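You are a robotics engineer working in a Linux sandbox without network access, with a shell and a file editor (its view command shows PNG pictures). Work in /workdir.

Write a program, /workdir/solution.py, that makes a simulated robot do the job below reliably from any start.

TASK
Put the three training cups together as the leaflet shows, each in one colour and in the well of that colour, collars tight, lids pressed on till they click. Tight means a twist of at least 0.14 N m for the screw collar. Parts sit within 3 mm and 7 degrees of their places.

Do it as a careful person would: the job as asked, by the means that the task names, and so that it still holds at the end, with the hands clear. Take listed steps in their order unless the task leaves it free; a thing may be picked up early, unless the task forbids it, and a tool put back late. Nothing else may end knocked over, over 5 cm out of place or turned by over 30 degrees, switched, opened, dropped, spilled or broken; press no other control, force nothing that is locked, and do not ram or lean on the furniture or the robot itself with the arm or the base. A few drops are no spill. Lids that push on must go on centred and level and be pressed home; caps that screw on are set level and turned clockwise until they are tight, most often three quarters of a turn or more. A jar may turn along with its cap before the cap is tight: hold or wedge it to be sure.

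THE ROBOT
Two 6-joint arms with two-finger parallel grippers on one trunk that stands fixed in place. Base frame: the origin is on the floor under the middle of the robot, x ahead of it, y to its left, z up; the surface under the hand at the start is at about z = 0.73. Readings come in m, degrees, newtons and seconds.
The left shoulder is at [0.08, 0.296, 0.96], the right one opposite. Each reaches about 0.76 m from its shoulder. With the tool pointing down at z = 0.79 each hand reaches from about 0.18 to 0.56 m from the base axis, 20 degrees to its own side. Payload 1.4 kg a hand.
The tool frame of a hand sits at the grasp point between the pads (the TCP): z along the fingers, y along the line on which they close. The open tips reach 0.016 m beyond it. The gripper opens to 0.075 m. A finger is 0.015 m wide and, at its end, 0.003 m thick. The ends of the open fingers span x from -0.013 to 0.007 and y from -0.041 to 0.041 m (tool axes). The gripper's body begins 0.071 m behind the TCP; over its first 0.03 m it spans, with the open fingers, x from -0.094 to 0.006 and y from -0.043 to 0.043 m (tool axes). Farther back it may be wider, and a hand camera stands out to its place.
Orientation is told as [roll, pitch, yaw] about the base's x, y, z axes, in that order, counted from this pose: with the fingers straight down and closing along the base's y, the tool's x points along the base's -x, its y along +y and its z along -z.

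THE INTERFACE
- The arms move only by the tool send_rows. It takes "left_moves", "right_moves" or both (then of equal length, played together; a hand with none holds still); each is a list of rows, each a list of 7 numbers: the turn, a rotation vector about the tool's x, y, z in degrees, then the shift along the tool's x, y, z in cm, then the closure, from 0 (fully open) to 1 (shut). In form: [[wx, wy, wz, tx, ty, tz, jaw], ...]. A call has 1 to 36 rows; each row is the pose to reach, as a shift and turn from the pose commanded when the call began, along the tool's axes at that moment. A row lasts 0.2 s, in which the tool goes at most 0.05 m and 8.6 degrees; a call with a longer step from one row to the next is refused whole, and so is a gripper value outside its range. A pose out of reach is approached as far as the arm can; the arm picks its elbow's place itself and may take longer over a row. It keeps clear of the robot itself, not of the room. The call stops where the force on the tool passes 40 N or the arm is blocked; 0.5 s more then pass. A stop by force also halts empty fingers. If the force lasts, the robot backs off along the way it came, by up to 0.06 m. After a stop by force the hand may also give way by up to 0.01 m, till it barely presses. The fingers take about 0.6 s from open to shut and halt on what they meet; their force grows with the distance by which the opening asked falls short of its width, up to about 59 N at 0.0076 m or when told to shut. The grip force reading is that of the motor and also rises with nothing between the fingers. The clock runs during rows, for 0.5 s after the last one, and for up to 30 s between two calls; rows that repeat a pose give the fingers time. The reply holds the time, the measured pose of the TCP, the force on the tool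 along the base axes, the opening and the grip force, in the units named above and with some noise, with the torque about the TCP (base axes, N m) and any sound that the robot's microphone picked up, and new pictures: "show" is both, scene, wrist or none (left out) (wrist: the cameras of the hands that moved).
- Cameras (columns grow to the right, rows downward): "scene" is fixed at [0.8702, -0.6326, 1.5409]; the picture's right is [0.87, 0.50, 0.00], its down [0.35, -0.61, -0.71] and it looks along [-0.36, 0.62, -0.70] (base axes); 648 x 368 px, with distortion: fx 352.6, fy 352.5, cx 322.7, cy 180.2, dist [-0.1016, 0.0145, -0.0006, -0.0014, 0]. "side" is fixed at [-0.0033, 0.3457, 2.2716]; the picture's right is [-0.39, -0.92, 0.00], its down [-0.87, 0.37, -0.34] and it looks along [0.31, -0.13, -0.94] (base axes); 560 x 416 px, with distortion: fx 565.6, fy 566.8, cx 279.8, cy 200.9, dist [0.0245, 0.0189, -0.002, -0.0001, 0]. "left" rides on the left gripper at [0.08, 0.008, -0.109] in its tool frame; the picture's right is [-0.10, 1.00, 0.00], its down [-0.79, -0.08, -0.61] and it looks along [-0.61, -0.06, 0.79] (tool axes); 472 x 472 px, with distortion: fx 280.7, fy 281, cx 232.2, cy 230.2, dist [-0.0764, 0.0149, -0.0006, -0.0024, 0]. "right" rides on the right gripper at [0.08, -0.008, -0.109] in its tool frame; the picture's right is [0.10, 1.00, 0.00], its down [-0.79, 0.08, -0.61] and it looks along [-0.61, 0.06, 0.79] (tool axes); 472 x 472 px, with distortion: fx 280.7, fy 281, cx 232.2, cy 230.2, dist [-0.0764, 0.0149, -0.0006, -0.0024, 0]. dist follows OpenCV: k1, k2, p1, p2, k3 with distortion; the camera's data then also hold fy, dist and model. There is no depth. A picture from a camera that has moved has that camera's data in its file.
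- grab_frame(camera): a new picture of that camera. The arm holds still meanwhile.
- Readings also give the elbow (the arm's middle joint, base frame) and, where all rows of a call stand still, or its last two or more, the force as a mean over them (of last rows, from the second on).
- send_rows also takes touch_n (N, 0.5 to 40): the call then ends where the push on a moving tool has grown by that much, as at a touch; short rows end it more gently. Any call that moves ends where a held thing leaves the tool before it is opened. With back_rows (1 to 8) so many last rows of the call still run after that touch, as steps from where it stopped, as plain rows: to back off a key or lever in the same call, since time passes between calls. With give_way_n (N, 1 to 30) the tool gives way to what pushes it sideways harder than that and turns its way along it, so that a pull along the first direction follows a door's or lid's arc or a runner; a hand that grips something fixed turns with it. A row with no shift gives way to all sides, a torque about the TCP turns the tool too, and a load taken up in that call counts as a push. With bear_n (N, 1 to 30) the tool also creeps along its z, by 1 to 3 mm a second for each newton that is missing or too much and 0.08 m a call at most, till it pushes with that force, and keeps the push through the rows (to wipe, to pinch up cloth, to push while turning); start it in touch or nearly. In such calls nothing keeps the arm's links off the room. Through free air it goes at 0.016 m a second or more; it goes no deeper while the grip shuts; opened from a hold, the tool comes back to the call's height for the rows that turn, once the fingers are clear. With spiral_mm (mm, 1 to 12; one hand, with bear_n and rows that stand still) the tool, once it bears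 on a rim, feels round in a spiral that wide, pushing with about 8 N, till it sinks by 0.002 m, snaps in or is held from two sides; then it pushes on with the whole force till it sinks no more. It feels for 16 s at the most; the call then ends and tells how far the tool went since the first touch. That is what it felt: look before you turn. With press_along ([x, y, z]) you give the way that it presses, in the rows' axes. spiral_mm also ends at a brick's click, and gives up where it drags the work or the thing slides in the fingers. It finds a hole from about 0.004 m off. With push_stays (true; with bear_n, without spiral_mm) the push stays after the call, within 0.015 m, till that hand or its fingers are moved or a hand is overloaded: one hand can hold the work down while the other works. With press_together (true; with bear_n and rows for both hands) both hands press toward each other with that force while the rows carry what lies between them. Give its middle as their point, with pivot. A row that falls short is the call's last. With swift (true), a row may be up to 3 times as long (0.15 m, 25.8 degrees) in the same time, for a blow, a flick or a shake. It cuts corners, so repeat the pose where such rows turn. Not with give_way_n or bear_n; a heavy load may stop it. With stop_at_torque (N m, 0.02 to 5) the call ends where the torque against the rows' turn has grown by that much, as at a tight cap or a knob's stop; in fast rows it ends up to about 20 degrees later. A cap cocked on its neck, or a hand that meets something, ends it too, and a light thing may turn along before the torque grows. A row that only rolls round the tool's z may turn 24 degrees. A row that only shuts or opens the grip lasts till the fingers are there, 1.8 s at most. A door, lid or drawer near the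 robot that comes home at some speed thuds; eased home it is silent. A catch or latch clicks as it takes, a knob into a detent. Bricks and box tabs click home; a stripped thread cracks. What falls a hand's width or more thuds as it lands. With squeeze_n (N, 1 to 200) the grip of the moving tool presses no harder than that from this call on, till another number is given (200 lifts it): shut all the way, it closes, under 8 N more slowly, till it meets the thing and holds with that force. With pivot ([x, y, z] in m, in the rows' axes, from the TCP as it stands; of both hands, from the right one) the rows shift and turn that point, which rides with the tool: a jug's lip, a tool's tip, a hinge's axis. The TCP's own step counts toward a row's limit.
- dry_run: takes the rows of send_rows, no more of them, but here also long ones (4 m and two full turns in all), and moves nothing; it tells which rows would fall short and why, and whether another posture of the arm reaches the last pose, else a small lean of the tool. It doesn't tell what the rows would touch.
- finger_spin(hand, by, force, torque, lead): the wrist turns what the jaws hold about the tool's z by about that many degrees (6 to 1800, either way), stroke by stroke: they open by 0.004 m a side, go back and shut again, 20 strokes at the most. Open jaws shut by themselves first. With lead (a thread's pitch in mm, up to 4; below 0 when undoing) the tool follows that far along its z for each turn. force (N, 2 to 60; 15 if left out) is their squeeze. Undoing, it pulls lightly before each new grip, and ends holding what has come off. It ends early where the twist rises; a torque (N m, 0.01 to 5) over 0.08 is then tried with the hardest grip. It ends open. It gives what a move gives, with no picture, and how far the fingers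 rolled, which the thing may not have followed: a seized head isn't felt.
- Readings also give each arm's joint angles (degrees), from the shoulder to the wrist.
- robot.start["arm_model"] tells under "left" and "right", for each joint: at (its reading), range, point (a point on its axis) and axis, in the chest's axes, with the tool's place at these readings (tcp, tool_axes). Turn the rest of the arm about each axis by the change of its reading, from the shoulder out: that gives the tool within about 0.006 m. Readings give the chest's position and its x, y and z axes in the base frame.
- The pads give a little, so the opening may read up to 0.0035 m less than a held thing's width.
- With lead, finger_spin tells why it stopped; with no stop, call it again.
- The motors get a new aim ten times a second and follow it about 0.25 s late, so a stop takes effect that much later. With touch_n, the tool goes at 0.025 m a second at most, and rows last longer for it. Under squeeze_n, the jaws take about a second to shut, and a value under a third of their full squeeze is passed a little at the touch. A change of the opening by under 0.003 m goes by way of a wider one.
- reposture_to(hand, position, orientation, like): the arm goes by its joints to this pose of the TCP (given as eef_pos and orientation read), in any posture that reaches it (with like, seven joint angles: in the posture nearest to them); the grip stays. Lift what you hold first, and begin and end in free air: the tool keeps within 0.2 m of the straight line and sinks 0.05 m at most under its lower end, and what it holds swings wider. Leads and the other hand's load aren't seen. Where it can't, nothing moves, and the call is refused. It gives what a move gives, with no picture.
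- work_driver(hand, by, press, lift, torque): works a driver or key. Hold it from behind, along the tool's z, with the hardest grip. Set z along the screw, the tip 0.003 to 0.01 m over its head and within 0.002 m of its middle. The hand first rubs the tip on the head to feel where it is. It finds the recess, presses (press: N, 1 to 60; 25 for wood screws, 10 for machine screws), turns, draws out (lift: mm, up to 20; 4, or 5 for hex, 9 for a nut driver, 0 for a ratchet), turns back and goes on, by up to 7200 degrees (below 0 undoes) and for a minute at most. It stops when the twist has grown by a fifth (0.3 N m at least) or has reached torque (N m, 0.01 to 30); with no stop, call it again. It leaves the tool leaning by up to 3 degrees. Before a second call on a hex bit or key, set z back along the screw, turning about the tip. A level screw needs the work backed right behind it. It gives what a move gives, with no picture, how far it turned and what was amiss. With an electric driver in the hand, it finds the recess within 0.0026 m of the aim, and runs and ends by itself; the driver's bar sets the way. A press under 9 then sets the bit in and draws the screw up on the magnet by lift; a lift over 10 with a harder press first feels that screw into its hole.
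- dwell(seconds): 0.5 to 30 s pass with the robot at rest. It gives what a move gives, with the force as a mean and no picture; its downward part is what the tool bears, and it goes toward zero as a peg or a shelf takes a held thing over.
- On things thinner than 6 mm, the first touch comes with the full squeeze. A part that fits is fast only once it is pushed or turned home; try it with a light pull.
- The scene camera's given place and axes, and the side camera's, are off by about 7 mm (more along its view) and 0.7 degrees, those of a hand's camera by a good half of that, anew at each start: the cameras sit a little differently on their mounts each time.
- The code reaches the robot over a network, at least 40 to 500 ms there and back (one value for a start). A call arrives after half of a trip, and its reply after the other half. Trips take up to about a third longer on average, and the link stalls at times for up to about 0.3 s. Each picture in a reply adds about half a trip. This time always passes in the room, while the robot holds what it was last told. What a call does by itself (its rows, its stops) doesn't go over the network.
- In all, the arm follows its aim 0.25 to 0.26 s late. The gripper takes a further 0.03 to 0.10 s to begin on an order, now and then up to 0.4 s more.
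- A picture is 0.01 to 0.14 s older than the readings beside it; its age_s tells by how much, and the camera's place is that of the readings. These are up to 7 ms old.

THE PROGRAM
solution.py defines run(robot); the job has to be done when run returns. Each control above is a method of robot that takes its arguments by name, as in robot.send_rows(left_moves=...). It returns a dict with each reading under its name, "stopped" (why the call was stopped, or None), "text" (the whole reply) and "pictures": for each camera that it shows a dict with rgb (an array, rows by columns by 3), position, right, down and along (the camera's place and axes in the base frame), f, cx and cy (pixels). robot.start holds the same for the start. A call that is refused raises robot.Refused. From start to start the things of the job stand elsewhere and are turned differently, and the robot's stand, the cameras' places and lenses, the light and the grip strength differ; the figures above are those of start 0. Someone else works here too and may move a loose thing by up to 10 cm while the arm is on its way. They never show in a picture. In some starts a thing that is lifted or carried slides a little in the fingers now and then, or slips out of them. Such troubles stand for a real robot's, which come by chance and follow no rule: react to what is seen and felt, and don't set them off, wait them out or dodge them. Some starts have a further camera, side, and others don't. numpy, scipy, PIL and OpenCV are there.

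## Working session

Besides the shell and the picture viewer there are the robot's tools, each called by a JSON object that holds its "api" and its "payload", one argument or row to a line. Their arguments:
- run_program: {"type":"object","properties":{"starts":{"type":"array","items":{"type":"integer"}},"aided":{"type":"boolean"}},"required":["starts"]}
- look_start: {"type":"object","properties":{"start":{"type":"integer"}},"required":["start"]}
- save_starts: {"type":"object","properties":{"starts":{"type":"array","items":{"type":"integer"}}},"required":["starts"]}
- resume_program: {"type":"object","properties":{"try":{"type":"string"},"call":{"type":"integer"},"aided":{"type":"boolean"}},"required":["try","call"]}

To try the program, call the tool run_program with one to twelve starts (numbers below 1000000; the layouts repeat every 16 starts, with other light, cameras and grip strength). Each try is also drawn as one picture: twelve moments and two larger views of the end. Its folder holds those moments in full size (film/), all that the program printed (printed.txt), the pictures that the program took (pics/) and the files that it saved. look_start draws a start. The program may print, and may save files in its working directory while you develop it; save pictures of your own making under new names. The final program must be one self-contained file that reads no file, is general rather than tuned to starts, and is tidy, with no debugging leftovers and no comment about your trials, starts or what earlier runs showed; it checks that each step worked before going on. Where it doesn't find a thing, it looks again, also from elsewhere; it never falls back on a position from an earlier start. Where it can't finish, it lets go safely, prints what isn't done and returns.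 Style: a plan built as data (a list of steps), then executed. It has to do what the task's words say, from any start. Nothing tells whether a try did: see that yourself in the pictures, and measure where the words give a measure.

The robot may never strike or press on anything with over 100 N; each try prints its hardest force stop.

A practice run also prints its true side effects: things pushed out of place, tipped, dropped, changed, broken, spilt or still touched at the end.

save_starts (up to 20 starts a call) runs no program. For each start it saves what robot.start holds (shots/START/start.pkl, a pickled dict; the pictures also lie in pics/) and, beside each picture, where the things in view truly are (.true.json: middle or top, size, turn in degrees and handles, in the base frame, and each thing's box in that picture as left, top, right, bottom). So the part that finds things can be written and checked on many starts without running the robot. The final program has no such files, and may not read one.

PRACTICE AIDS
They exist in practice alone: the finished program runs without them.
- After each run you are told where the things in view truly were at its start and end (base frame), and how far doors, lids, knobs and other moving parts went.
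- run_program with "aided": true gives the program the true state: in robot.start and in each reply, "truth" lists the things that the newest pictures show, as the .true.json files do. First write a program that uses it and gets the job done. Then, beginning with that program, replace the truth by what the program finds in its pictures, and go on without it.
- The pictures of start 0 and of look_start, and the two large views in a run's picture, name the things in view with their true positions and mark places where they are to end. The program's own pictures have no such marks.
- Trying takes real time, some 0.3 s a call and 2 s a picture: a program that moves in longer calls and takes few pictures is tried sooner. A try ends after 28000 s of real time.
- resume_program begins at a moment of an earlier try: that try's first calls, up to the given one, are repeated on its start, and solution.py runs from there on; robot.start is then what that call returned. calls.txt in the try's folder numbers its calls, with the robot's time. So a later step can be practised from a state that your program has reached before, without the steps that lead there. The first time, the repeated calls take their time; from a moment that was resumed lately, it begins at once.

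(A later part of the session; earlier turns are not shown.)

```bash
cd /workdir; cat src/p4_world.py
```

```text
# ---------------------------------------------------------------- what is known of the world

FAIR_MATCH, GOOD_MATCH, SURE_MATCH = 0.42, 0.55, 0.72
CLOSE_RANGE = 0.42

# The workplace, measured from where the holder stands at first.
BOARD_LOW, BOARD_HIGH = np.array([-0.06, -0.43]), np.array([0.22, 0.43])
BOARD_SAMPLES = np.array([(x, y, 0) for x in np.arange(-0.04, 0.2, 0.02) for y in np.arange(-0.4, 0.41, 0.02)])
PEG_PLACES = [(0.146, y) for y in (-0.09, 0.0, 0.09)]

# How a hand holds a part: the part's pose in the tool's frame, the axis it may swivel round, its width.
Hold = namedtuple("Hold", "side grip swivel width")


@dataclass(eq=False)
class Part:
    kind: str
    colour: int
    index: int
    pose: np.ndarray = None
    last_place: np.ndarray = None
    sightings: int = 0
    misses: int = 0
    trust: float = 0.0
    seen: Match = None
    fitted: bool = False

    @property
    def shape(self):
        return SHAPES[self.kind]

    @property
    def middle(self):
        return carry(self.pose, self.shape.centre[None])[0]

    @property
    def slot(self):
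        start = 2 * ERROR_COUNT + 6 * self.index
        return slice(start, start + 6)

    def __str__(self):
        return self.kind if self.colour in (None, WHITE) else f"{COLOUR_NAMES[self.colour]} {self.kind}"


class World:
    """Kalman filter over both arms' reading errors and the poses of all parts."""

    def __init__(self):
        self.holder = Part("holder", None, 0)
        self.parts = [self.holder]
        for kind in ASSEMBLY:
            for colour in (TEAL, YELLOW, PINK):
                self.parts.append(Part(kind, WHITE if kind == "spout" else colour, len(self.parts)))
        self.errors = {side: ERROR_MEAN.copy() for side in SIDES}
        self.error_slot = {side: slice(i * ERROR_COUNT, (i + 1) * ERROR_COUNT) for i, side in enumerate(SIDES)}
        self.mounts, self.last_reading = {}, {}
        self.workplace, self.surveyed = Part("board", None, len(self.parts)), False
        self.board_chromas = {side: [] for side in SIDES}
        self.held = self.hold = self.grip = None
        self.downhill = UP
        self.doubt = np.diag(np.r_[ERROR_SIZE, ERROR_SIZE, np.ones(6 * len(self.parts) + 6)] ** 2)

    @property
    def board(self):
        return self.workplace.pose

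    def true_pose(self, side, reading):
        return nudge(reading, error_basis(side, reading) @ self.errors[side])

    def reading_for(self, side, pose):
        """What the arm reads when its tool is truly at the pose."""
        reading = pose
        for _ in range(3):
            reading = nudge(pose, -error_basis(side, reading) @ self.errors[side])
        return reading

    def nominal(self, side, poses):
        """True tool poses as an arm without errors in its stand and its tool's seat would have them."""
        errors, base = self.errors[side], shift(*shoulder(side))
        return base @ inverse(nudge(base, errors[16:22])) @ poses @ inverse(nudge(np.eye(4), errors[:6]))

    def loose(self):
        """The parts whose place is known and that no hand holds."""
        return [part for part in self.parts if part.pose is not None and part is not self.held]

    def missing(self):
        return [part for part in self.parts if part.pose is None]

    def pegs(self):
        return [] if self.board is None else [self.board @ shift(x, y) for x, y in PEG_PLACES]

    def well(self, colour):
        return self.holder.pose @ shift(*self.holder.shape.well(colour))

    def solids(self, *but):
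        """(shape, colour, pose) of everything that can hide a part."""
        return ([(part.shape, part.colour, part.pose) for part in self.parts
                 if part.pose is not None and part not in but]
                + [(SHAPES["peg"], -1, pose) for pose in self.pegs()])

    def in_work_area(self, point):
        x, y = point[:2] if self.board is None else (point - self.board[:3, 3])[:2] + (0.48, 0)
        return 0.18 < point[0] and x < 0.77 and -0.65 < y < 0.47

    def put(self, part, pose, doubt):
        """Forget what was known of the part and give it a new pose."""
        part.pose, part.misses, part.trust = pose, 0, 0.0
        self.doubt[part.slot, :] = self.doubt[:, part.slot] = 0
        self.doubt[part.slot, part.slot] = doubt

    def attach(self, part, base, pose, doubt):
        """Give the part a pose that is known relative to another part."""
        self.put(part, pose, doubt)
        link = lever(pose[:3, 3] - base.pose[:3, 3])
        self.doubt[part.slot, :] += link @ self.doubt[base.slot, :]
        self.doubt[:, part.slot] += self.doubt[:, base.slot] @ link.T

    def lose(self, part):
        if part.pose is not None:
            part.last_place = part.middle
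        part.pose, part.trust, part.fitted = None, 0.0, False
        if part is self.held:
            self.held = None

    def take(self, part, hold):
        """From now on the part's state is its pose in the tool's frame."""
        self.held, self.hold, self.grip, part.fitted = part, hold, hold.grip, False
        self.put(part, part.pose, self.grip_doubt(1.2 * MM, 0.4 * MM))

    def grip_doubt(self, slide, play):
        """Covariance of a grip that may slide between the pads but hardly give across them."""
        doubt = np.diag([slide, play, slide, 50 * play, 45 * slide, 50 * play]) ** 2
        doubt[3:, 3:] += np.outer(self.hold.swivel, self.hold.swivel) * (60 * slide) ** 2
        about = lever(self.grip[:3, 3] - (0, 0, 7 * MM))
        return about @ doubt @ about.T

    def jostle(self, parts, doubt):
        """The parts may have been moved a little, all together."""
        links = np.zeros((len(self.doubt), 6))
        for part in parts:
            links[part.slot] = lever(part.pose[:3, 3] - parts[0].pose[:3, 3])
        self.doubt += links @ doubt @ links.T

    def correct(self, rows, surprise):
        """Kalman update with measurements of unit variance."""
        gain = np.linalg.solve(rows @ self.doubt @ rows.T + np.eye(len(rows)), rows @ self.doubt).T
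        step = gain @ surprise
        self.doubt -= gain @ rows @ self.doubt
        self.doubt = (self.doubt + self.doubt.T) / 2
        for side, slot in self.error_slot.items():
            self.errors[side] += step[slot]
        for part in self.loose() + [self.workplace] * (self.board is not None):
            part.pose = nudge(part.pose, step[part.slot])
        if self.held:
            self.grip = nudge(self.grip, step[self.held.slot])

    def aim(self, view):
        view.tool = self.true_pose(view.side, view.reading)
        view.camera = view.tool @ self.mounts[view.side]
        if self.held and self.hold.side == view.side:
            self.held.pose = view.tool @ self.grip

    def relative_rows(self, view, part):
        """How the state moves the part relative to the camera."""
        rows = np.zeros((6, len(self.doubt)))
        if part is self.held:
            rows[:, part.slot] = np.kron(np.eye(2), view.tool[:3, :3])
        else:
            rows[:, part.slot] = np.eye(6)
            arm = part.pose[:3, 3] - view.tool[:3, 3]
            rows[:, self.error_slot[view.side]] = -lever(arm) @ error_basis(view.side, view.reading)
        return rows

    def measurement(self, view, part, match):
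        """A match as rows and surprises of unit variance, allowing for the outline's own errors."""
        ray = match.middle - view.camera[:3, 3]
        depth, angle = (0.002, 0.15 * DEG) if part is self.holder else (0.006, 1.0 * DEG)
        floor = spread(0, 0, angle, angle)
        floor[:3, :3] = 0.0007 ** 2 * (ray @ ray) * np.eye(3) + depth ** 2 * np.outer(ray, ray)
        about = lever(match.pose[:3, 3] - match.middle)
        soften = np.eye(6) + match.information @ about @ floor @ about.T
        information, pull = np.linalg.solve(soften, match.information), np.linalg.solve(soften, match.pull)
        values, vectors = np.linalg.eigh((information + information.T) / 2)
        root, vectors = np.sqrt(values[values > 1]), vectors[:, values > 1].T
        surprise = root * (vectors @ offset(match.pose, part.pose)) + vectors @ pull / root
        return root[:, None] * vectors @ self.relative_rows(view, part), surprise

    def disagreement(self, rows, surprise):
        return surprise @ np.linalg.solve(rows @ self.doubt @ rows.T + np.eye(len(rows)), surprise)

    def telling(self, view, part, match):
        """Whether a match is good enough to overrule the estimate."""
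        return (np.linalg.norm(match.middle - view.camera[:3, 3]) < CLOSE_RANGE and match.count > (80 if part.fitted else 60)
                and match.quality > (0.68 if part.fitted else GOOD_MATCH))

    def fuse(self, view, part, match):
        """Take a match in; if it disagrees with the estimate, the part has moved."""
        if part is self.held:
            if self.disagreement(*self.measurement(view, part, match)) > 25:
                self.put(part, part.pose, self.grip_doubt(4 * MM, 0.5 * MM))
        elif part.sightings and not self.telling(view, part, match):
            if self.disagreement(*self.measurement(view, part, match)) > 35:
                part.trust *= 0.9
                return
        elif self.disagreement(*self.measurement(view, part, match)) > 60:
            self.put(part, *self.at_rest(part.kind, match.pose))
            if self.disagreement(*self.measurement(view, part, match)) > 60:
                self.put(part, match.pose, spread(0.03, 8 * MM, 12 * DEG, 20 * DEG))
        self.correct(*self.measurement(view, part, match))
        self.aim(view)
        part.seen, part.misses, part.trust = match, 0, max(part.trust, match.quality)
        part.sightings += 1

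    def ground(self, point, margin=0.0):
        """Height of what a thing at the point stands on; None in a well or near the board's edge."""
        if self.board is None:
            return None
        if self.holder.pose is not None and any(np.linalg.norm((point - self.well(colour)[:3, 3])[:2]) < 0.012
                                                for colour in (TEAL, YELLOW, PINK)):
            return None
        place = carry(inverse(self.board), point[None])[0, :2]
        inside = min((place - BOARD_LOW).min(), (BOARD_HIGH - place).min())
        return None if abs(inside) < margin else BOARD_Z if inside > 0 else TABLE_Z

    def at_rest(self, kind, pose):
        """A rough pose made level where the part can only stand level, and its covariance."""
        level = turn((0, 0, heading_of(pose)))
        if kind == "holder":
            return frame(level, (*pose[:2, 3], BOARD_Z)), spread(0.05, 0.2 * MM, 0.05 * DEG, 20 * DEG)
        ground = self.ground(pose[:3, 3], 0.035)
        if kind != "ring" and ground and tilt_of(pose) < 25 * DEG and abs(pose[2, 3] - ground) < 0.02:
            return frame(level, (*pose[:2, 3], ground)), spread(0.03, 0.3 * MM, 0.3 * DEG, 20 * DEG)
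        return pose, spread(0.03, 5 * MM, 12 * DEG, 20 * DEG)

    def wander(self, view):
        """The arm's remainder error fades with the way since its last picture."""
        step = offset(view.reading, self.last_reading.get(view.side, view.reading))
        self.last_reading[view.side] = view.reading
        keep = 0.9 * math.exp(-np.linalg.norm(step[:3]) / 0.15 - np.linalg.norm(step[3:]) / 0.7)
        end = self.error_slot[view.side].stop
        rest = slice(end - 6, end)
        self.errors[view.side][-6:] *= keep
        self.doubt[rest, :] *= keep
        self.doubt[:, rest] *= keep
        self.doubt[rest, rest] += np.diag(ERROR_SIZE[-6:] ** 2) * (1 - keep ** 2)

    def share_in_view(self, view, part):
        return view.shows(carry(inverse(view.camera) @ part.pose, part.shape.cloud[::7])).mean()

    def track(self, view, part):
        """Find a known part again near its expected place."""
        rows = self.relative_rows(view, part)
        doubt = rows @ self.doubt @ rows.T
        distance = np.linalg.norm(part.middle - view.camera[:3, 3])
        blur = math.sqrt(np.trace(doubt[:3, :3]) / 3) * view.focal / distance
        others = self.solids(part)
        match = match_shape(view, part.shape, part.colour, part.pose, doubt + spread(MM, MM, DEG, 3 * DEG), others,
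                            [reach for reach in (24, 16, 10, 6) if reach < 4 * blur] + [4, 2])
        if match is None or match.count < 30:
            return
        if match.quality < SURE_MATCH and match.count > 45:
            wider = match_shape(view, part.shape, part.colour, part.pose,
                                doubt + spread(10 * MM, 4 * MM, 6 * DEG, 15 * DEG), others, (16, 10, 6, 4, 2))
            if wider and wider.count > 30 and wider.quality > max(match.quality + 0.1, GOOD_MATCH + 0.1):
                match = wider
        if match.quality > GOOD_MATCH:
            self.fuse(view, part, match)
        elif distance < CLOSE_RANGE:
            part.trust = 0.0
            part.misses += match.quality < 0.4 and match.count > 45

    def follow(self, view, part):
        """Track a part, and give it up as lost when it keeps failing to show."""
        self.track(view, part)
        if part.misses >= np.clip(part.sightings, 1, 2) and not part.fitted:
            self.lose(part)

    def follow_grip(self, view):
        """Find the held part again: where it was, or else slid down some way between the pads."""
        part, axes, others = self.held, np.kron(np.eye(2), view.tool[:3, :3]), self.solids(self.held)

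        def fit(grip, doubt, reaches):
            match = match_shape(view, part.shape, part.colour, view.tool @ grip, axes @ doubt @ axes.T, others, reaches)
            return match.quality if match and match.count > 30 else 0, grip, doubt, match

        self.doubt[part.slot, part.slot] += self.grip_doubt(0.3 * MM, 0)
        quality, _, _, match = fit(self.grip, self.doubt[part.slot, part.slot] + spread(MM, MM, DEG, 3 * DEG), (6, 4, 2))
        before, self.downhill = self.downhill, unit(-view.tool[2, :3] * (1, 0, 1))
        if quality < SURE_MATCH + 0.05:
            ways = [self.downhill] + [before, unit(before + self.downhill)] * bool(before @ self.downhill < 0.95)
            slides = [*2.5 * MM * circle(6)[:, [0, 2, 1]], *(way * length * MM for way in ways for length in range(3, 28, 3))]
            fits = [fit(shift(*slide) @ self.grip, self.grip_doubt(1.5 * MM, 0.4 * MM)
                        + 0.04 * np.pad(np.outer(slide, slide), (0, 3)), (6, 4, 3, 2)) for slide in slides]
            scores = [entry[0] - min(15 * np.linalg.norm(slide), 0.12) for entry, slide in zip(fits, slides)]
            if max(scores) > max(quality, FAIR_MATCH):
                quality, self.grip, doubt, match = fits[np.argmax(scores)]
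                self.put(part, view.tool @ self.grip, doubt)
        if quality > FAIR_MATCH:
            self.fuse(view, part, match)

    def find_heading(self, ring, view):
        """Take in a picture after the ring may have turned on its cup by any angle."""
        self.prepare(view)
        fits = [match_shape(view, ring.shape, ring.colour, ring.pose @ spin(angle * DEG), spread(MM, MM, DEG, 10 * DEG),
                            self.solids(ring), (10, 6, 3, 2)) for angle in range(0, 180, 15)]
        best = max(fits, key=lambda match: match.quality ** 3 * match.count if match else 0)
        if best:
            ring.pose = ring.pose @ spin(heading_of(best.pose) - heading_of(ring.pose))
        self.jostle([ring], spread(0, 0, 0, 10 * DEG))
        self.observe(view)

    def find_holder(self, view):
        """Two coloured well floors at the right distance give the holder's pose."""
        shape = self.holder.shape
        floors = [(colour, view.on_level(pixel, BOARD_Z + shape.FLOOR)) for colour in (TEAL, YELLOW, PINK)
                  for pixel, _ in blobs(view.mask(colour), 120)[:6]]
        matches = []
        for first, a in floors:
            for second, b in floors:
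                if second == first + 1 and abs(np.linalg.norm(a - b) / shape.PITCH - 1) < 0.2:
                    pose = (frame(turn((0, 0, math.atan2(b[0] - a[0], a[1] - b[1]))), (a + b) / 2)
                            @ shift(*-(shape.well(first) + shape.well(second)) / 2))
                    matches.append(match_shape(view, shape, None, pose, spread(0.02, 0.02, 4 * DEG, 6 * DEG),
                                               [], (14, 10, 7, 5, 3, 2)))
        matches = [match for match in matches if match and match.quality > GOOD_MATCH and match.count > 120]
        if matches:
            best = max(matches, key=lambda match: match.quality)
            self.put(self.holder, *self.at_rest("holder", best.pose))
            self.correct(*self.measurement(view, self.holder, best))
            self.aim(view)
            self.track(view, self.holder)

    def silhouettes(self, view, solids):
        """Mask of the pixels that the solids cover."""
        mask = np.zeros((view.height, view.width), np.uint8)
        for shape, _, pose in solids:
            points = carry(inverse(view.camera) @ pose, shape.cloud)
            pixels = np.round(view.pixels(points[points[:, 2] > 0.03])).astype(np.int32)
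            if len(pixels) > 3:
                cv2.fillConvexPoly(mask, cv2.convexHull(pixels), 1)
        return cv2.dilate(mask, np.ones((5, 5), np.uint8)) > 0

    def unsure(self, colour):
        """The parts of a colour that are missing or were never seen well where they are thought to be."""
        return [part for part in self.parts if part.colour == colour and part is not self.held and not part.fitted
                and (part.pose is None or part.trust < SURE_MATCH or part.sightings < 2 and not part.seen)]

    def detect(self, view, colour):
        """Explain patches of one colour that no surely known part accounts for."""
        kinds = ("spout",) if colour == WHITE else ("cup", "ring", "collar", "lid")
        tried = []
        while self.unsure(colour) and len(tried) < 6:
            vague = self.unsure(colour)
            solids = self.solids(*vague)
            if self.holder.pose is not None and colour != WHITE:
                solids.append((SHAPES["floor"], colour, self.well(colour)))
            mask = view.mask(colour) & ~self.silhouettes(view, [solid for solid in solids if solid[1] == colour])
            fresh = []
            for pixel, area in blobs(mask, 80):
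                place = view.on_level(pixel, BOARD_Z + 0.02)
                distance = np.linalg.norm(place - view.camera[:3, 3])
                if (self.in_work_area(place) and distance < 0.55 and area * (distance / view.focal / MM) ** 2 > 250
                        and all(np.linalg.norm(pixel - other) > 4 for other in tried)):
                    fresh.append(pixel)
            if not fresh:
                return
            tried.append(fresh[0])
            unknown = self.silhouettes(view, [solid for solid in solids if solid[0] is not self.holder.shape])
            unknown |= (view.hidden > 0) | (view.rgb[..., 0] >= GLARE)
            found = self.explain(view, colour, likely_poses(view, fresh[0], mask, unknown, kinds), solids)
            if found:
                self.adopt(view, vague, *found)

    def explain(self, view, colour, guesses, solids):
        """The kind and match of the guess that fits the picture best, if any fits."""
        fits, wanted = [], [part.kind for part in self.unsure(colour)]
        for overlap, kind, pose in guesses[:6]:
            if overlap > max(0.3, 0.75 * guesses[0][0]):
                pose, doubt = self.at_rest(kind, pose)
                match = match_shape(view, SHAPES[kind], colour, pose, doubt + spread(0, 3 * MM, DEG, 0),
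                                    solids, (8, 6, 4, 3, 2))
                if match and match.count > 45 and match.quality > GOOD_MATCH + 0.05 and self.in_work_area(match.middle):
                    evidence = match.count ** 0.7 * (match.quality - 0.45) * overlap
                    fits.append((evidence * (1.4 if kind in wanted else 1), kind, match))
        return max(fits, key=lambda fit: fit[0])[1:] if fits else None

    def adopt(self, view, vague, kind, match):
        """Give a new find to an unsure part of its kind, unless that part explains the picture as well."""
        middle = carry(match.pose, SHAPES[kind].centre[None])[0]
        gaps = {part: 0.15 if part.pose is None else np.linalg.norm(part.middle - middle) for part in vague}
        there = [part for part in vague if gaps[part] < 0.03]
        if any(part.seen and part.seen.quality > match.quality - 0.04 for part in there):
            return
        fitting = [part for part in vague if part.kind == kind and (part in there or not part.seen)]
        if fitting:
            for part in there:
                self.lose(part)
            part = min(fitting, key=lambda part: gaps[part] + 0.2 * (part not in there and part.trust > 0))
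            self.put(part, *self.at_rest(kind, match.pose))
            part.sightings = 0
            self.fuse(view, part, match)

    def balance(self, view):
        """Sort the picture's colours, with the pale board as the camera's colour reference."""
        chromas = self.board_chromas[view.side]
        if self.board is not None and self.held is None:
            points = carry(inverse(view.camera) @ self.board, BOARD_SAMPLES)
            pixels = view.pixels(points[view.shows(points)]).astype(int)
            found = view.chroma[pixels[:, 1], pixels[:, 0]]
            found = found[np.linalg.norm(found - BOARD_CHROMA, axis=1) < 0.15]
            if len(found) > 60:
                chromas.append(np.median(found, 0))
        view.classify(np.median(chromas, 0) if chromas else BOARD_CHROMA)

    def prepare(self, view):
        view.hide_gripper(self.mounts[view.side])
        self.aim(view)
        self.balance(view)

    def observe(self, view):
        """Take in one picture: follow the known parts and search it for the missing ones."""
        self.wander(view)
        self.prepare(view)
        for part in self.parts:
            part.seen = None
        if self.held:
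            self.follow_grip(view)
        if self.holder.pose is None:
            self.find_holder(view)
        elif self.share_in_view(view, self.holder) > 0.15:
            self.follow(view, self.holder)
        if self.holder.seen and not self.surveyed:
            self.attach(self.workplace, self.holder, self.holder.pose, np.zeros((6, 6)))
            self.balance(view)
        for part in sorted(self.loose(), key=lambda part: -part.sightings):
            if part is not self.holder and self.share_in_view(view, part) > 0.25:
                self.follow(view, part)
        for colour in (TEAL, YELLOW, PINK, WHITE):
            self.detect(view, colour)
```

```bash
cd /workdir; cat src/p2_shapes.py; cat dev/wrap.py; cat sol.sh build.sh ed.py
```

```text
# ---------------------------------------------------------------- shapes

RAY_STEPS = np.linspace(0, 1, 48, dtype=np.float32) ** 1.3


def circle(count):
    angles = (np.arange(count) + 0.5) * 2 * math.pi / count
    return np.c_[np.cos(angles), np.sin(angles), np.zeros(count)]


def along(a, b, spacing):
    """Evenly spaced points between a and b."""
    count = max(1, round(np.linalg.norm(b - a) / spacing))
    return a + (b - a) * (np.arange(count)[:, None] + 0.5) / count


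def box_points(low, high, spacing):
    """Points on the faces of a box."""
    ticks = [np.linspace(a, b, int((b - a) / spacing) + 2) for a, b in zip(low, high)]
    grid = np.stack(np.meshgrid(*ticks), -1).reshape(-1, 3)
    return grid[(np.isclose(grid, low) | np.isclose(grid, high)).any(1)]


class Shape:
    """A solid of revolution about z from its (radius, height) profile, with optional handles."""
    CELL = 0.25 * MM
    TUBE = 4 * MM

    def __init__(self, profile, handle=()):
        self.profile = np.array(profile, float) * MM
        self.handle = np.array(handle, float).reshape(-1, 2) * MM
        ends = np.roll(self.profile, -1, 0)
        normals = unit((ends - self.profile)[:, ::-1] * (1, -1))
        self.section = np.zeros((520, 160), np.uint8)
        corners = np.round((self.profile + (0, 0.01)) / self.CELL * 16).astype(np.int32)
        cv2.fillPoly(self.section, [corners], 1, shift=4)

        out, rims, flanks = circle(56), [], []
        for i, (radius, height) in enumerate(self.profile):
            before, after = normals[i - 1], normals[i]
            if radius > MM:
                convex = before[0] * after[1] > before[1] * after[0]
                rims.append(np.c_[radius * out + height * UP, before[0] * out + before[1] * UP,
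                                  after[0] * out + after[1] * UP, cross(UP, out),
                                  np.tile([convex, before @ after < 0.5], (len(out), 1))])
            if after[0] > 0.2:
                flanks += [[*point, *after, sign] for sign in (1, -1)
                           for point in along(self.profile[i], ends[i], 3 * MM)]
        self.rims, self.flanks = np.concatenate(rims), np.array(flanks)

        tubes = [[0, sign * y, z, 0, sign * (b - a)[0], (b - a)[1]] for sign in (1, -1)
                 for a, b in zip(self.handle, self.handle[1:]) for y, z in along(a, b, 3 * MM)]
        self.tubes = np.array(tubes).reshape(-1, 6)
        sketch = np.full((200, 160), 255, np.uint8)
        cv2.polylines(sketch, [np.round((self.handle + (0, 0.08)) * 2000).astype(np.int32)], False, 0)
        self.tube_distance = cv2.distanceTransform(sketch, cv2.DIST_L2, 5) / 2000

        self.cloud = self.surface(4 * MM)
        self.centre = UP * (self.cloud[:, 2].min() + self.cloud[:, 2].max()) / 2
        self.radius = np.linalg.norm(self.cloud - self.centre, axis=1).max() + MM

    def surface(self, spacing):
        patches = []
        for a, b in zip(self.profile, np.roll(self.profile, -1, 0)):
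            if a[0] + b[0] > MM:
                for radius, height in np.r_[[a], along(a, b, spacing)]:
                    patches.append(radius * circle(int(2 * math.pi * radius / spacing) + 1) + height * UP)
        for a, b in zip(self.handle, self.handle[1:]):
            normal = unit(np.array([0, a[1] - b[1], b[0] - a[0]]))
            hoop = self.TUBE * circle(int(0.026 / spacing)) @ np.array([(1, 0, 0), normal, (0, 0, 0)])
            for y, z in along(a, b + unit(b - a) * 3 * MM, spacing):
                patches += [(hoop + (0, y, z)) * (1, sign, 1) for sign in (1, -1)]
        return np.concatenate(patches)

    def contains(self, x, y, z):
        column = np.minimum(np.sqrt(x * x + y * y) / self.CELL + 0.5, 159).astype(int)
        solid = self.section[np.clip((z + 0.01) / self.CELL + 0.5, 0, 519).astype(int), column] > 0
        if len(self.handle):
            gap = self.tube_distance[np.clip((z + 0.08) * 2000 + 0.5, 0, 199).astype(int),
                                     np.minimum(np.abs(y) * 2000 + 0.5, 159).astype(int)]
            solid |= gap * gap + x * x < (self.TUBE - 0.4 * MM) ** 2
        return solid

    def outline(self, eye, colour):
        """Edge points that face the eye: places, tangents, normals, silhouette flags, colours."""
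        point, before, after, tangent, (convex, sharp) = *np.split(self.rims[:, :12], 4, 1), self.rims[:, 12:].T > 0
        first, second = (((eye - point) * normal).sum(1) > 0 for normal in (before, after))
        grazed = convex & (first != second)
        rims = np.c_[point, tangent, unit(before + after), grazed][grazed | (sharp & first & second)]

        radius, height, out, up, sign = self.flanks.T
        cos = (radius - up * (eye[2] - height) / out) / max(math.hypot(eye[0], eye[1]), 1e-6)
        angle = math.atan2(eye[1], eye[0]) + sign * np.arccos(np.clip(cos, -1, 1))
        x, y = np.cos(angle), np.sin(angle)
        flanks = np.c_[radius * x, radius * y, height, -up * x, -up * y, out,
                       out * x, out * y, up, np.ones(len(x))][np.abs(cos) < 1]

        point, tangent = self.tubes[:, :3], unit(self.tubes[:, 3:])
        normal = unit(cross(tangent, eye - point))
        tubes = [np.c_[point + self.TUBE * n, tangent, n, np.ones(len(n))] for n in (normal, -normal)]
        rows = np.concatenate([rims, flanks, *tubes])
        return rows[:, :3], rows[:, 3:6], rows[:, 6:9], rows[:, 9] > 0, np.full(len(rows), colour)


class HolderShape:
    """The wooden holder: three wells, each with a coloured floor and a coloured dot."""
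    HALF = np.array([42 * MM, 145 * MM])
    TOP, FLOOR, WELL, PITCH = 27 * MM, 7.4 * MM, 27 * MM, 95 * MM
    handle = ()

    def __init__(self):
        rows = []
        for colour in (TEAL, YELLOW, PINK):
            well = self.well(colour)
            for centre, radius, count, tint in ((well * (1, 1, 0) + self.TOP * UP, self.WELL, 48, -1),
                                                (well + 0.1 * MM * UP, 20 * MM, 40, colour),
                                                ((-34.3 * MM, well[1], self.TOP + 0.1 * MM), 4.7 * MM, 16, colour)):
                out = circle(count)
                rows.append(np.c_[centre + radius * out, cross(UP, out), out if tint >= 0 else -out,
                                  np.full(count, tint)])
        for out in np.array([(1, 0, 0), (-1, 0, 0), (0, 1, 0), (0, -1, 0)], float):
            middle = out * np.r_[self.HALF, 0] + self.TOP * UP
            half = cross(UP, out) * np.r_[self.HALF - 15 * MM, 0]
            rows.append(np.array([[*point, *unit(half), *out, -1]
                                  for point in along(middle - half, middle + half, 6 * MM)]))
        self.rows = np.concatenate(rows)
        self.cloud = box_points(np.r_[-self.HALF, 0], np.r_[self.HALF, self.TOP], 6 * MM)
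        self.centre, self.radius = UP * self.TOP / 2, 0.152

    def well(self, colour):
        return np.array([0, self.PITCH * (1 - colour), self.FLOOR])

    def contains(self, x, y, z):
        aside = y - np.clip(np.round(y / self.PITCH), -1, 1) * self.PITCH
        hollow = (x * x + aside * aside < self.WELL ** 2) & (z > self.FLOOR)
        return (np.abs(x) < self.HALF[0]) & (np.abs(y) < self.HALF[1]) & (z > 0) & (z < self.TOP) & ~hollow

    def outline(self, eye, colour):
        rows = self.rows
        return rows[:, :3], rows[:, 3:6], rows[:, 6:9], rows[:, 9] >= 0, rows[:, 9].astype(int)


def blocks(shape, starts, directions, length=1.0):
    """Which of the rays, given in the shape's frame, run into it."""
    middle = ((shape.centre - starts) * directions).sum(1)
    square = shape.radius ** 2 - ((shape.centre - starts) ** 2).sum(1) + middle ** 2
    half = np.sqrt(np.maximum(square, 0))
    near, far = np.maximum(middle - half, 0.8 * MM), np.minimum(middle + half, length)
    hit = (square > 0) & (far > near)
    if hit.any():
        first = (starts[hit] + near[hit, None] * directions[hit]).T.astype(np.float32)
        run = ((far - near)[hit, None] * directions[hit]).T.astype(np.float32)
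        hit[hit] = shape.contains(*(first[..., None] + run[..., None] * RAY_STEPS)).any(1)
    return hit


SHAPES = {
    "cup": Shape([(0, 0), (24, 0), (25.9, 2.5), (25.9, 80.1), (21.1, 80), (21.1, 83), (21.7, 85), (21.7, 95.3),
                  (20.8, 97.8), (18.3, 97.8), (18.3, 3), (0, 3)]),
    "ring": Shape([(22.2, 0), (28, 0), (28, 4.1), (22.2, 4.1)],
                  [(30, 0.2), (45.5, -1.4), (50.4, -17.9), (50.3, -25.2), (43.5, -51)]),
    "spout": Shape([(0, 0), (16.6, 0), (17.6, 1.3), (17.6, 6), (20.8, 6), (21, 8), (12.5, 8), (12.5, 19),
                    (8.1, 25.4), (7.5, 35.3), (6.5, 36.9), (5, 37.9), (0, 38)]),
    "collar": Shape([(22.8, 0), (26.5, 0), (26.5, 17.1), (25.7, 18.2), (21.6, 18.1), (21.5, 23.6), (20.2, 25),
                     (13.8, 24.9), (13.5, 15.6), (22.8, 15.6)]),
    "lid": Shape([(22, 0), (24.9, 0), (24.9, 25.9), (23.9, 29.8), (22.2, 32.4), (19.2, 34.6), (15.9, 35.1),
                  (0, 35.1), (0, 32), (22, 29)]),
    "peg": Shape([(0, 0), (24.5, 0), (24.5, 58), (21.5, 61), (0, 61)]),
    "floor": Shape([(0, 0), (20, 0), (20, 1), (0, 1)]),
    "holder": HolderShape(),
}
ASSEMBLY = ("cup", "ring", "spout", "collar", "lid")

# Ways a part may lie: tilt, number of directions to try, over which angle, and whether it is usual.
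LIES = {
    "cup": ((0, 1, 360, True), (90, 24, 360, False)),
    "ring": ((0, 18, 180, True), (65, 36, 360, True), (180, 18, 180, False)),
    "spout": ((0, 1, 360, True), (22, 6, 360, True), (115, 12, 360, False)),
    "collar": ((0, 1, 360, True), (20, 6, 360, True), (90, 12, 360, False), (180, 1, 360, False)),
    "lid": ((0, 1, 360, True), (20, 6, 360, True), (90, 12, 360, False), (180, 1, 360, False)),
}


def resting(kind, tilt, heading, level, x=0.0, y=0.0):
    """Pose of a part that touches the given level, its middle over (x, y)."""
    shape, axes = SHAPES[kind], turn((0, 0, heading)) @ turn((0, tilt, 0))
    middle = axes @ shape.centre
    return frame(axes, (x - middle[0], y - middle[1], level - (shape.cloud @ axes[2]).min()))

"""dev wrapper: traces cups.py, saves snapshots for resume"""
import sys,os,time,pickle,re,traceback,builtins,json
os.environ['OMP_NUM_THREADS']=os.environ['OPENBLAS_NUM_THREADS']='1'
sys.path.insert(0,'/workdir')
import numpy as np,cv2
cv2.setNumThreads(1)
import cups as C
from cups import *
KIND={'training cup':'cup','handle ring':'ring','drinking spout':'spout','screw collar':'collar','cup lid':'lid','cup holder':'holder'}
MID={'cup':.049,'ring':-.0245,'spout':.019,'collar':.0125,'lid':.0175,'holder':.0135}
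def mid(p): return p.pose[:3,3]+p.pose[:3,2]*MID[p.kind]
def f1(a,k=1000): return '['+' '.join('%.1f'%(v*k) for v in a)+']'
class Rob:
    def __init__(s,r,n=0): s.r=r;s.start=r.start;s.Refused=r.Refused;s.n=n;s.last=r.start;s.log=open('log.pk','wb')
    def send_rows(s,**k):
        r=s.r.send_rows(**k);s.n+=1;s.last=r
        q={a:b for a,b in r.items() if a!='pictures'};q['pictures']={c:{a:b for a,b in p.items() if a!='rgb'} for c,p in r.get('pictures',{}).items()}
        pickle.dump((s.n,k,q),s.log);s.log.flush()
        ex=[l for l in r['text'].split('\n') if not re.match(r'(left_|right_|chest|time_s|taken|stops so far|truth|(left|right) joints allow)',l)]
        if ex: say('   !!',*ex)
        return r
    def reposture_to(s,**k):
        try: r=s.r.reposture_to(**k)
        except s.Refused as e: s.n+=1;say('   !! regain refused',e);raise
        s.n+=1;s.last=dict(r,truth=s.last.get('truth',[]));say('    regain',r['stopped']);return r
F=None;R=None;T0=time.time()
def say(*a): builtins.print(R.n,'%.0fs'%R.last['time_s'],*a,file=F,flush=True)
def truth_of(p):
    c=[t for t in R.last.get('truth',[]) if KIND.get(t['name'])==p.kind]
    if not c or p.pose is None: return None
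    t=min(c,key=lambda t:np.linalg.norm(mid(p)-t['centre']))
    return t if np.linalg.norm(mid(p)-t['centre'])<.03 else None
def show(p):
    if p.pose is None: return f'{p} LOST'
    t=truth_of(p)
    return f"{p} {f1(p.pose[:3,3])} t{tilt_of(p.pose)/DEG:.1f} h{heading_of(p.pose)/DEG:.0f} "+('q%.2f/%d'%(p.seen.quality,p.seen.count) if p.seen else 'UNSEEN')+(f" err{f1(mid(p)-t['centre'])} T{t['tilt']} Y{t['yaw']}" if t else '')
FOCUS=[]
def patch(cls,name,pre=None,post=None):
    f=getattr(cls,name)
    def g(*a,**k):
        if pre: pre(*a,**k)
        r=f(*a,**k)
        if post: post(r,*a,**k)
        return r
    setattr(cls,name,g)
def desc(side,M):
    q,d=joints(side,M);return f'{side[0]} {f1(M[:3,3])} q{np.round(q[3:]/DEG).astype(int)} d{d:.3f} lean{math.acos(-M[2,2])/DEG:.0f}'
def focus(job):
    out=[]
    for k in FOCUS:
        p=job.world.holder if k[0]=='holder' else job.chosen.get(k)
        if p: out.append(p)
    return out
def install(job):
    w=job.world;old={}
    def obs_pre(s,v):
        old.clear();old.update({p:p.pose is not None and p.middle for p in s.parts})
        if SAVE: pickle.dump(s,open('w/%04d_%s.pk'%(R.n,v.side),'wb'))
    def obs_post(r,s,v):
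        ch=[('+' if old[p] is False else '-' if p.pose is None else '~')+str(p) for p in s.parts if (old[p] is False)!=(p.pose is None) or p.pose is not None and p is not s.held and np.linalg.norm(p.middle-old[p])>.012]
        say('  look',v.side[0],*ch,'|',' | '.join(show(p) for p in focus(job)),*(['grip',f1(offset(s.grip,s.hold.grip)[:3]),f1(offset(s.grip,s.hold.grip)[3:],1/DEG),'w%.1f'%(v.opening*1000)] if s.held else []))
    patch(World,'observe',obs_pre,obs_post)
    patch(Planner,'transfer',None,lambda r,s,p,*a:say(' plan',show(p),desc(r.side,p.pose@r.grasp.pose),'b%.0f w%.0f c%.1f'%(math.acos(-r.grasp.pose[2,2])/DEG,r.grasp.width*1000,r.cost),'->',r.rest is not None and f1(r.rest[:3,3])))
    patch(Planner,'placing',None,lambda r,s,*a:say(' placing',None if r is None else desc(w.hold.side,r@inverse(w.grip))))
    patch(Planner,'stroke',None,lambda r,s,*a:say(' stroke',r[0],f1(r[1:],1/DEG)))
    patch(Arm,'creep',None,lambda r,s,*p,**k:say('    creep',*k,f1(s.error(p[-1])[:3]),f1(s.error(p[-1])[3:],1/DEG),'F',s.reply[s.side+'_contact_force']))
    patch(Arm,'travel',None,lambda r,s,p:say('    travel',desc(s.side,p),f1(s.error(p)[:3])))
    patch(Arm,'close',None,lambda r,s,*a:say('    closed %.1f'%(s.width*1000)))
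    patch(Job,'twist',None,lambda r,s,arm,h,a,b,f,**k:say('   twist %.2f %.2f F%d'%(a,b,f),k,bool(r)))
    patch(Job,'let_go',lambda s,arm:say('    let go'))
SAVE=True
def main(robot,resume=None,stop=None,only=None):
    global F,R,FOCUS
    F=open('out.txt','w');R=Rob(robot);os.makedirs('w',exist_ok=True)
    C.print=lambda *a:say('PRINT',*a)
    job=Job(R);first=0
    if resume:
        first,R.n,w,arms,ch=pickle.load(open(resume,'rb'));job.world=w;job.chosen=ch
        for s,d in arms.items(): job.arms[s].__dict__.update(d,world=w,reply=robot.start)
    install(job);att=Job.attempt;steps=[s for st in C.PLAN for s in st]
    def attempt(j,step):
        i=steps.index(step) if step in steps else 99
        if i<first or stop and i>=stop or only and i not in only: return True
        pickle.dump((i,R.n,j.world,{s:{k:v for k,v in a.__dict__.items() if k not in('robot','world','reply')} for s,a in j.arms.items()},j.chosen),open('w/step%02d_%d.pk'%(i,R.n),'wb'))
        a=step.arguments;c=step.colour
        FOCUS[:]=[] if c is None else [(a[0],c),(SEATS[a[0]].base,c)] if len(a)==2 else [('collar',c),('ring',c),('cup',c)] if 'screw' in step.text else [('lid',c),('collar',c)]
        say('=====',i,step.text,'real %.0f cpu %.0f'%(time.time()-T0,time.process_time()));r=att(j,step)
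        if i==0:
            for p in j.world.parts: say('   ',show(p))
        return r
    Job.attempt=attempt;C.Job=type('J',(),{'__new__':lambda *a:job})
    try: C.run(R)
    except Exception: traceback.print_exc(file=F)
    say('END real %.0f cpu %.0f'%(time.time()-T0,time.process_time()))
    for p in job.world.parts: say('   ',show(p))
# usage: sol.sh "args of main"
cd /workdir; sh build.sh; cat > solution.py <<EOF
import sys
sys.path.insert(0,'/workdir/dev')
import wrap
def run(robot): wrap.main(robot,$1)
EOF
python3 -c "import cups"
cd /workdir; cat src/p*.py > cups.py
import sys
def sub(f,a,b,n=1):
    p='/workdir/src/'+f;s=open(p).read()
    assert s.count(a)>=1,(f,a[:60])
    assert n!=1 or s.count(a)==1,('many',f,a[:60])
    open(p,'w').write(s.replace(a,b))
def between(f,a,b,new):
    p='/workdir/src/'+f;s=open(p).read();i=s.index(a);j=s.index(b,i) if b else len(s)
    open(p,'w').write(s[:i]+new+s[j:])
G,S,V,W,P,X='p1_geo.py','p2_shapes.py','p3_vision.py','p4_world.py','p5_plan.py','p6_exec.py'
```

```bash
cd /workdir; cat so.py vo.py lk.py mv.py s9.py s11.py; python3 vo.py 023_start6 88 104 230
```

```text
import sys,glob,re
# so.py RUN : short summary of each start
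for f in sorted(glob.glob(f'/workdir/runs/{sys.argv[1]}*/out.txt')):
    print('##',f.split('/')[-2]);last=None;steps=[];k=0
    for l in open(f):
        l=re.sub(r'\s+',' ',l).strip()
        if '=====' in l: w=l.split();steps.append(w[3]+':'+w[0]);cur=w[3]
        elif 'PRINT' in l or 'Error' in l or 'END' in l or re.search(r'thud|crack|blocked|passed its|left the tool',l):
            t=re.sub(r'^\d+ \d+s ','',l)
            if t!=last and k<int(sys.argv[2] if len(sys.argv)>2 else 12) or 'END' in l: print('  ',l[:170]);k+=1
            last=t
    print('  ',*steps)
import sys,glob,re
# vo.py RUN_startS from to [maxlines]
f=glob.glob(f'/workdir/runs/{sys.argv[1]}*/out.txt')[0]
a,b=int(sys.argv[2]),int(sys.argv[3]);n=0;W=int(sys.argv[4]) if len(sys.argv)>4 else 230;last=None
for l in open(f):
    m=re.match(r'(\d+) ',l)
    if m: n=int(m.group(1))
    if a<=n<=b and 'travel' not in l and l!=last:
        l2=re.sub(r'\s+',' ',l).replace('teal ','t.').replace('yellow ','y.').replace('pink ','p.')
        l2=re.sub(r'\| \S+ \[[^\]]*\] t\S+ h\S+ UNSEEN( err\[[^\]]*\] T\S+ Y\S+)?','|U',l2)
        print(l2[:W])
    last=l
import sys,glob
# lk.py RUN from to : list look calls
print([int(f.split('/')[-1][:4]) for f in sorted(glob.glob(f'/workdir/runs/{sys.argv[1]}/w/0*.pk')) if int(sys.argv[2])<=int(f.split('/')[-1][:4])<=int(sys.argv[3])])
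"""mv.py run:call run:call ... -> v/a.png  (env SC scale, CROP)"""
from rv import *
ims=[];sc=float(os.environ.get('SC',1.3))
for a in sys.argv[1:]:
    run,n=a.split(':');n=int(n)
    w,h=world(run,n);v=View(reply(run,n),h);w.observe(v);im=draw(w,v,sc)
    if 'CROP' in os.environ: x0,y0,x1,y1=[int(int(a)*sc) for a in os.environ['CROP'].split(',')];im=im[y0:y1,x0:x1]
    im=im.copy();cv2.putText(im,a,(3,12),0,.45,(255,255,255),1,cv2.LINE_AA);ims.append(im)
mont(ims,'v/a.png',min(len(ims),int(os.environ.get('COLS',3))),1)
from s1 import *
def survey(s):
    f=f'lab/w{s}.pk'
    import os
    if os.path.exists(f): return pickle.load(open(f,'rb'))
    L=load('018_start'+s);w=World()
    R=[(i,r,h) for i,(n,k,r) in enumerate(L[:16]) for h in SIDES if h in r.get('pictures',{})]
    for h in SIDES: w.mounts[h],q=find_mount(View(L[0][2],h))
    for i,r,h in R[2:]+R[:2]: w.observe(View(r,h))
    pickle.dump(w,open(f,'wb'));return w
SEAT={'cup':0,'ring':.080,'spout':.092,'collar':.091,'lid':.1095}
def desc(side,M):
    q,d=joints(side,M);return f'{side[0]} q{np.round(q[3:]/DEG).astype(int)} d{d:.3f} lean{math.acos(-M[2,2])/DEG:.0f}'
def beta(g): return round(math.atan2(-g[2,0],-g[2,2])/DEG)
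if __name__=='__main__':
  t0=time.time();print({k:len(grasps(k).cost) for k in ASSEMBLY},len(hand_points(.07)),time.time()-t0)
  for s in sys.argv[1].split(','):
    w=survey(s);print('==',s);T0=time.time()
    for p in w.parts[1:]:
        if p.pose is None: continue
        c=(p.index-1)%3;seat=w.well(c)@shift(z=SEAT[p.kind])
        goals=[(seat@spin(a*DEG),0 if abs(a-90)<20 else 4) for a in range(0,180,15)] if p.kind=='ring' else [(seat,0)]
        for n in range(4):
            t0=time.time()
            try: side,g,place,cost=Planner(w,p).transfer(p,goals,SEATS[p.kind].clear+.01)
            except Trouble as e: print('  FAIL',e,np.round(p.pose[:3,3],3),round(tilt_of(p.pose)/DEG));break
            done=place is None
            if cost>4 or n: print('  ',p,np.round(p.pose[:3,3],3),'t%.0f'%(tilt_of(p.pose)/DEG),desc(side,p.pose@g.pose),'b%.0f'%(math.acos(-g.pose[2,2])/DEG),'w%.0f'%(g.width*1000),'c%.1f'%cost,'goal' if done else np.round(place[:3,3],2),'%.1fs'%(time.time()-t0))
            if not done: p.pose=place if p.kind in('ring','cup') else shift(*place[:2,3],w.ground(place[:3,3]))
            if done: p.pose=seat@spin(math.pi/2);break
    t0=time.time()
    for c in range(3):
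        co=w.parts[10+c];o=Planner(w,co,*w.parts[13:]).stroke(w.well(c)@shift(z=.0995),120);print('  stroke',o[0],np.round(np.array(o[1:])/DEG),end='')
    print(' %.1fs total %.0fs'%(time.time()-t0,time.time()-T0))
from s9 import *
np.set_printoptions(precision=1,suppress=True,linewidth=200)
CASES=[('23',6),('26',4),('28',None),('29',6),('30',10),('20',6)]
def case(s,i):
    w=survey(s)
    p=w.parts[i] if i else min(w.parts[7:10],key=lambda p:np.linalg.norm(p.middle[:2]-(.69,-.01)))
    for q in w.parts[1:]:
        if q is not p and ASSEMBLY.index(q.kind)<ASSEMBLY.index(p.kind): q.pose=w.well((q.index-1)%3)@shift(z=SEAT[q.kind])@spin(math.pi/2)
    return w,p
if __name__=='__main__':
  rng=np.random.default_rng(0)
  for s,i in CASES:
    w,p=case(s,i);pl=Planner(w,p);print('==',s,p,p.pose[:3,3]*1000,'tilt',round(tilt_of(p.pose)/DEG))
    g=grasps(p.kind);N=40000
    for slop in (0,12,25,35):
        k=rng.integers(len(g.cost),size=N);a=rng.uniform(-1,1,(N,3))*(8,8,8)*DEG
        sym=symmetries(p.kind)[rng.integers(len(symmetries(p.kind)),size=N)]
        sw=g.swivel[k];ax=cross(sw,(0,1,0));sl=rng.uniform(-1,1,N)*slop*DEG
        R=Rotation.from_rotvec(sw*a[:,:1]*(p.kind!='ring')+np.array([0,1,0])*a[:,1:2]*.4).as_matrix()@Rotation.from_rotvec(ax*sl[:,None]).as_matrix()
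        M=np.tile(np.eye(4),(N,1,1));M[:,:3,:3]=R;M=shift(z=.009)@M@shift(z=-.009)
        T=p.pose@sym@g.pose[k]@M;out=[]
        for side in SIDES:
            c=np.full(N,np.inf)
            for o in np.unique(g.opening):
                m=g.opening[k]==o;c[m]=pl.hold_cost(side,T[m],o,LIFT)
            j=c.argmin();out.append(f'{side[0]} reach {np.isfinite(pl.posture(side,T)).sum()} free {np.isfinite(c).sum()}'+(f' best {c[j]:.1f} w{g.width[k[j]]*1000:.0f} slop{sl[j]/DEG:.0f} {desc(side,T[j])}' if np.isfinite(c[j]) else ''))
        print('  ',slop,*out,sep=' | ')
89 235s look r | t.ring [456.3 24.1 878.4] t11.9 h89 q0.90/166 err[-3.1 -2.9 1.4] T12 Y89.0 | t.cup [452.7 31.4 748.4] t0.2 h0 q0.81/116 err[-3.2 -2.7 0.4] T0 Y-95.0 grip [-0.3 0.0 -0.0] [0.5 1.5 0.1] w56.2 
90 238s creep [-1.2 -1.0 -1.5] [-0.2 0.4 0.1] F [0.0, -0.9, -1.0] 
91 239s look r | t.ring [453.1 30.0 859.5] t12.1 h90 q0.90/152 err[-2.7 -3.8 1.5] T12 Y90.0 | t.cup [452.8 31.5 748.5] t0.1 h0 q0.78/112 err[-3.1 -2.6 0.5] T0 Y-95.0 grip [-0.3 0.0 -0.1] [0.5 1.6 -0.0] w56.2 
92 244s creep pace free [-1.2 -0.1 -1.5] [-0.2 0.3 0.2] F [-0.5, -0.8, -0.4] 
93 247s creep pace free [-1.2 0.1 -2.0] [-0.1 0.2 0.2] F [-0.4, 0.0, 0.3] 
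93 247s let go 
96 252s look r ~y.ring | t.ring [454.8 32.5 828.4] t0.2 h90 q0.84/111 err[-2.1 -2.5 1.9] T0 Y90.0 | t.cup [454.3 32.4 748.6] t0.1 h0 q0.81/96 err[-1.6 -2.6 0.6] T0 Y-96.0 
96 252s ===== 5 put the ring on the y.cup real 270 cpu 29 
96 252s plan y.ring [625.7 112.6 768.6] t58.4 h138 q0.82/63 err[-2.6 -3.2 3.7] T59 Y-31.0 r [599.0 60.3 766.8] q[ 11 121 -56] d0.497 lean53 b40 w8 c3.6 -> False 
99 263s look r | y.ring [625.6 112.6 768.5] t59.0 h137 q0.74/108 err[-3.0 -3.7 3.9] T59 Y-31.0 |U 
100 267s creep [-0.9 -0.1 -0.7] [-0.1 -0.1 0.0] F [0.0, -1.2, -0.3] 
101 269s closed 8.6 
103 272s look r | y.ring [624.1 110.5 787.7] t60.9 h138 q0.71/35 err[-1.2 -4.1 4.8] T62 Y-28.0 |U grip [-0.3 1.2 0.3] [1.5 0.2 -1.6] w8.3 
103 272s placing r [397.1 -65.1 812.5] q[ -7 104 20] d0.282 lean40 
```

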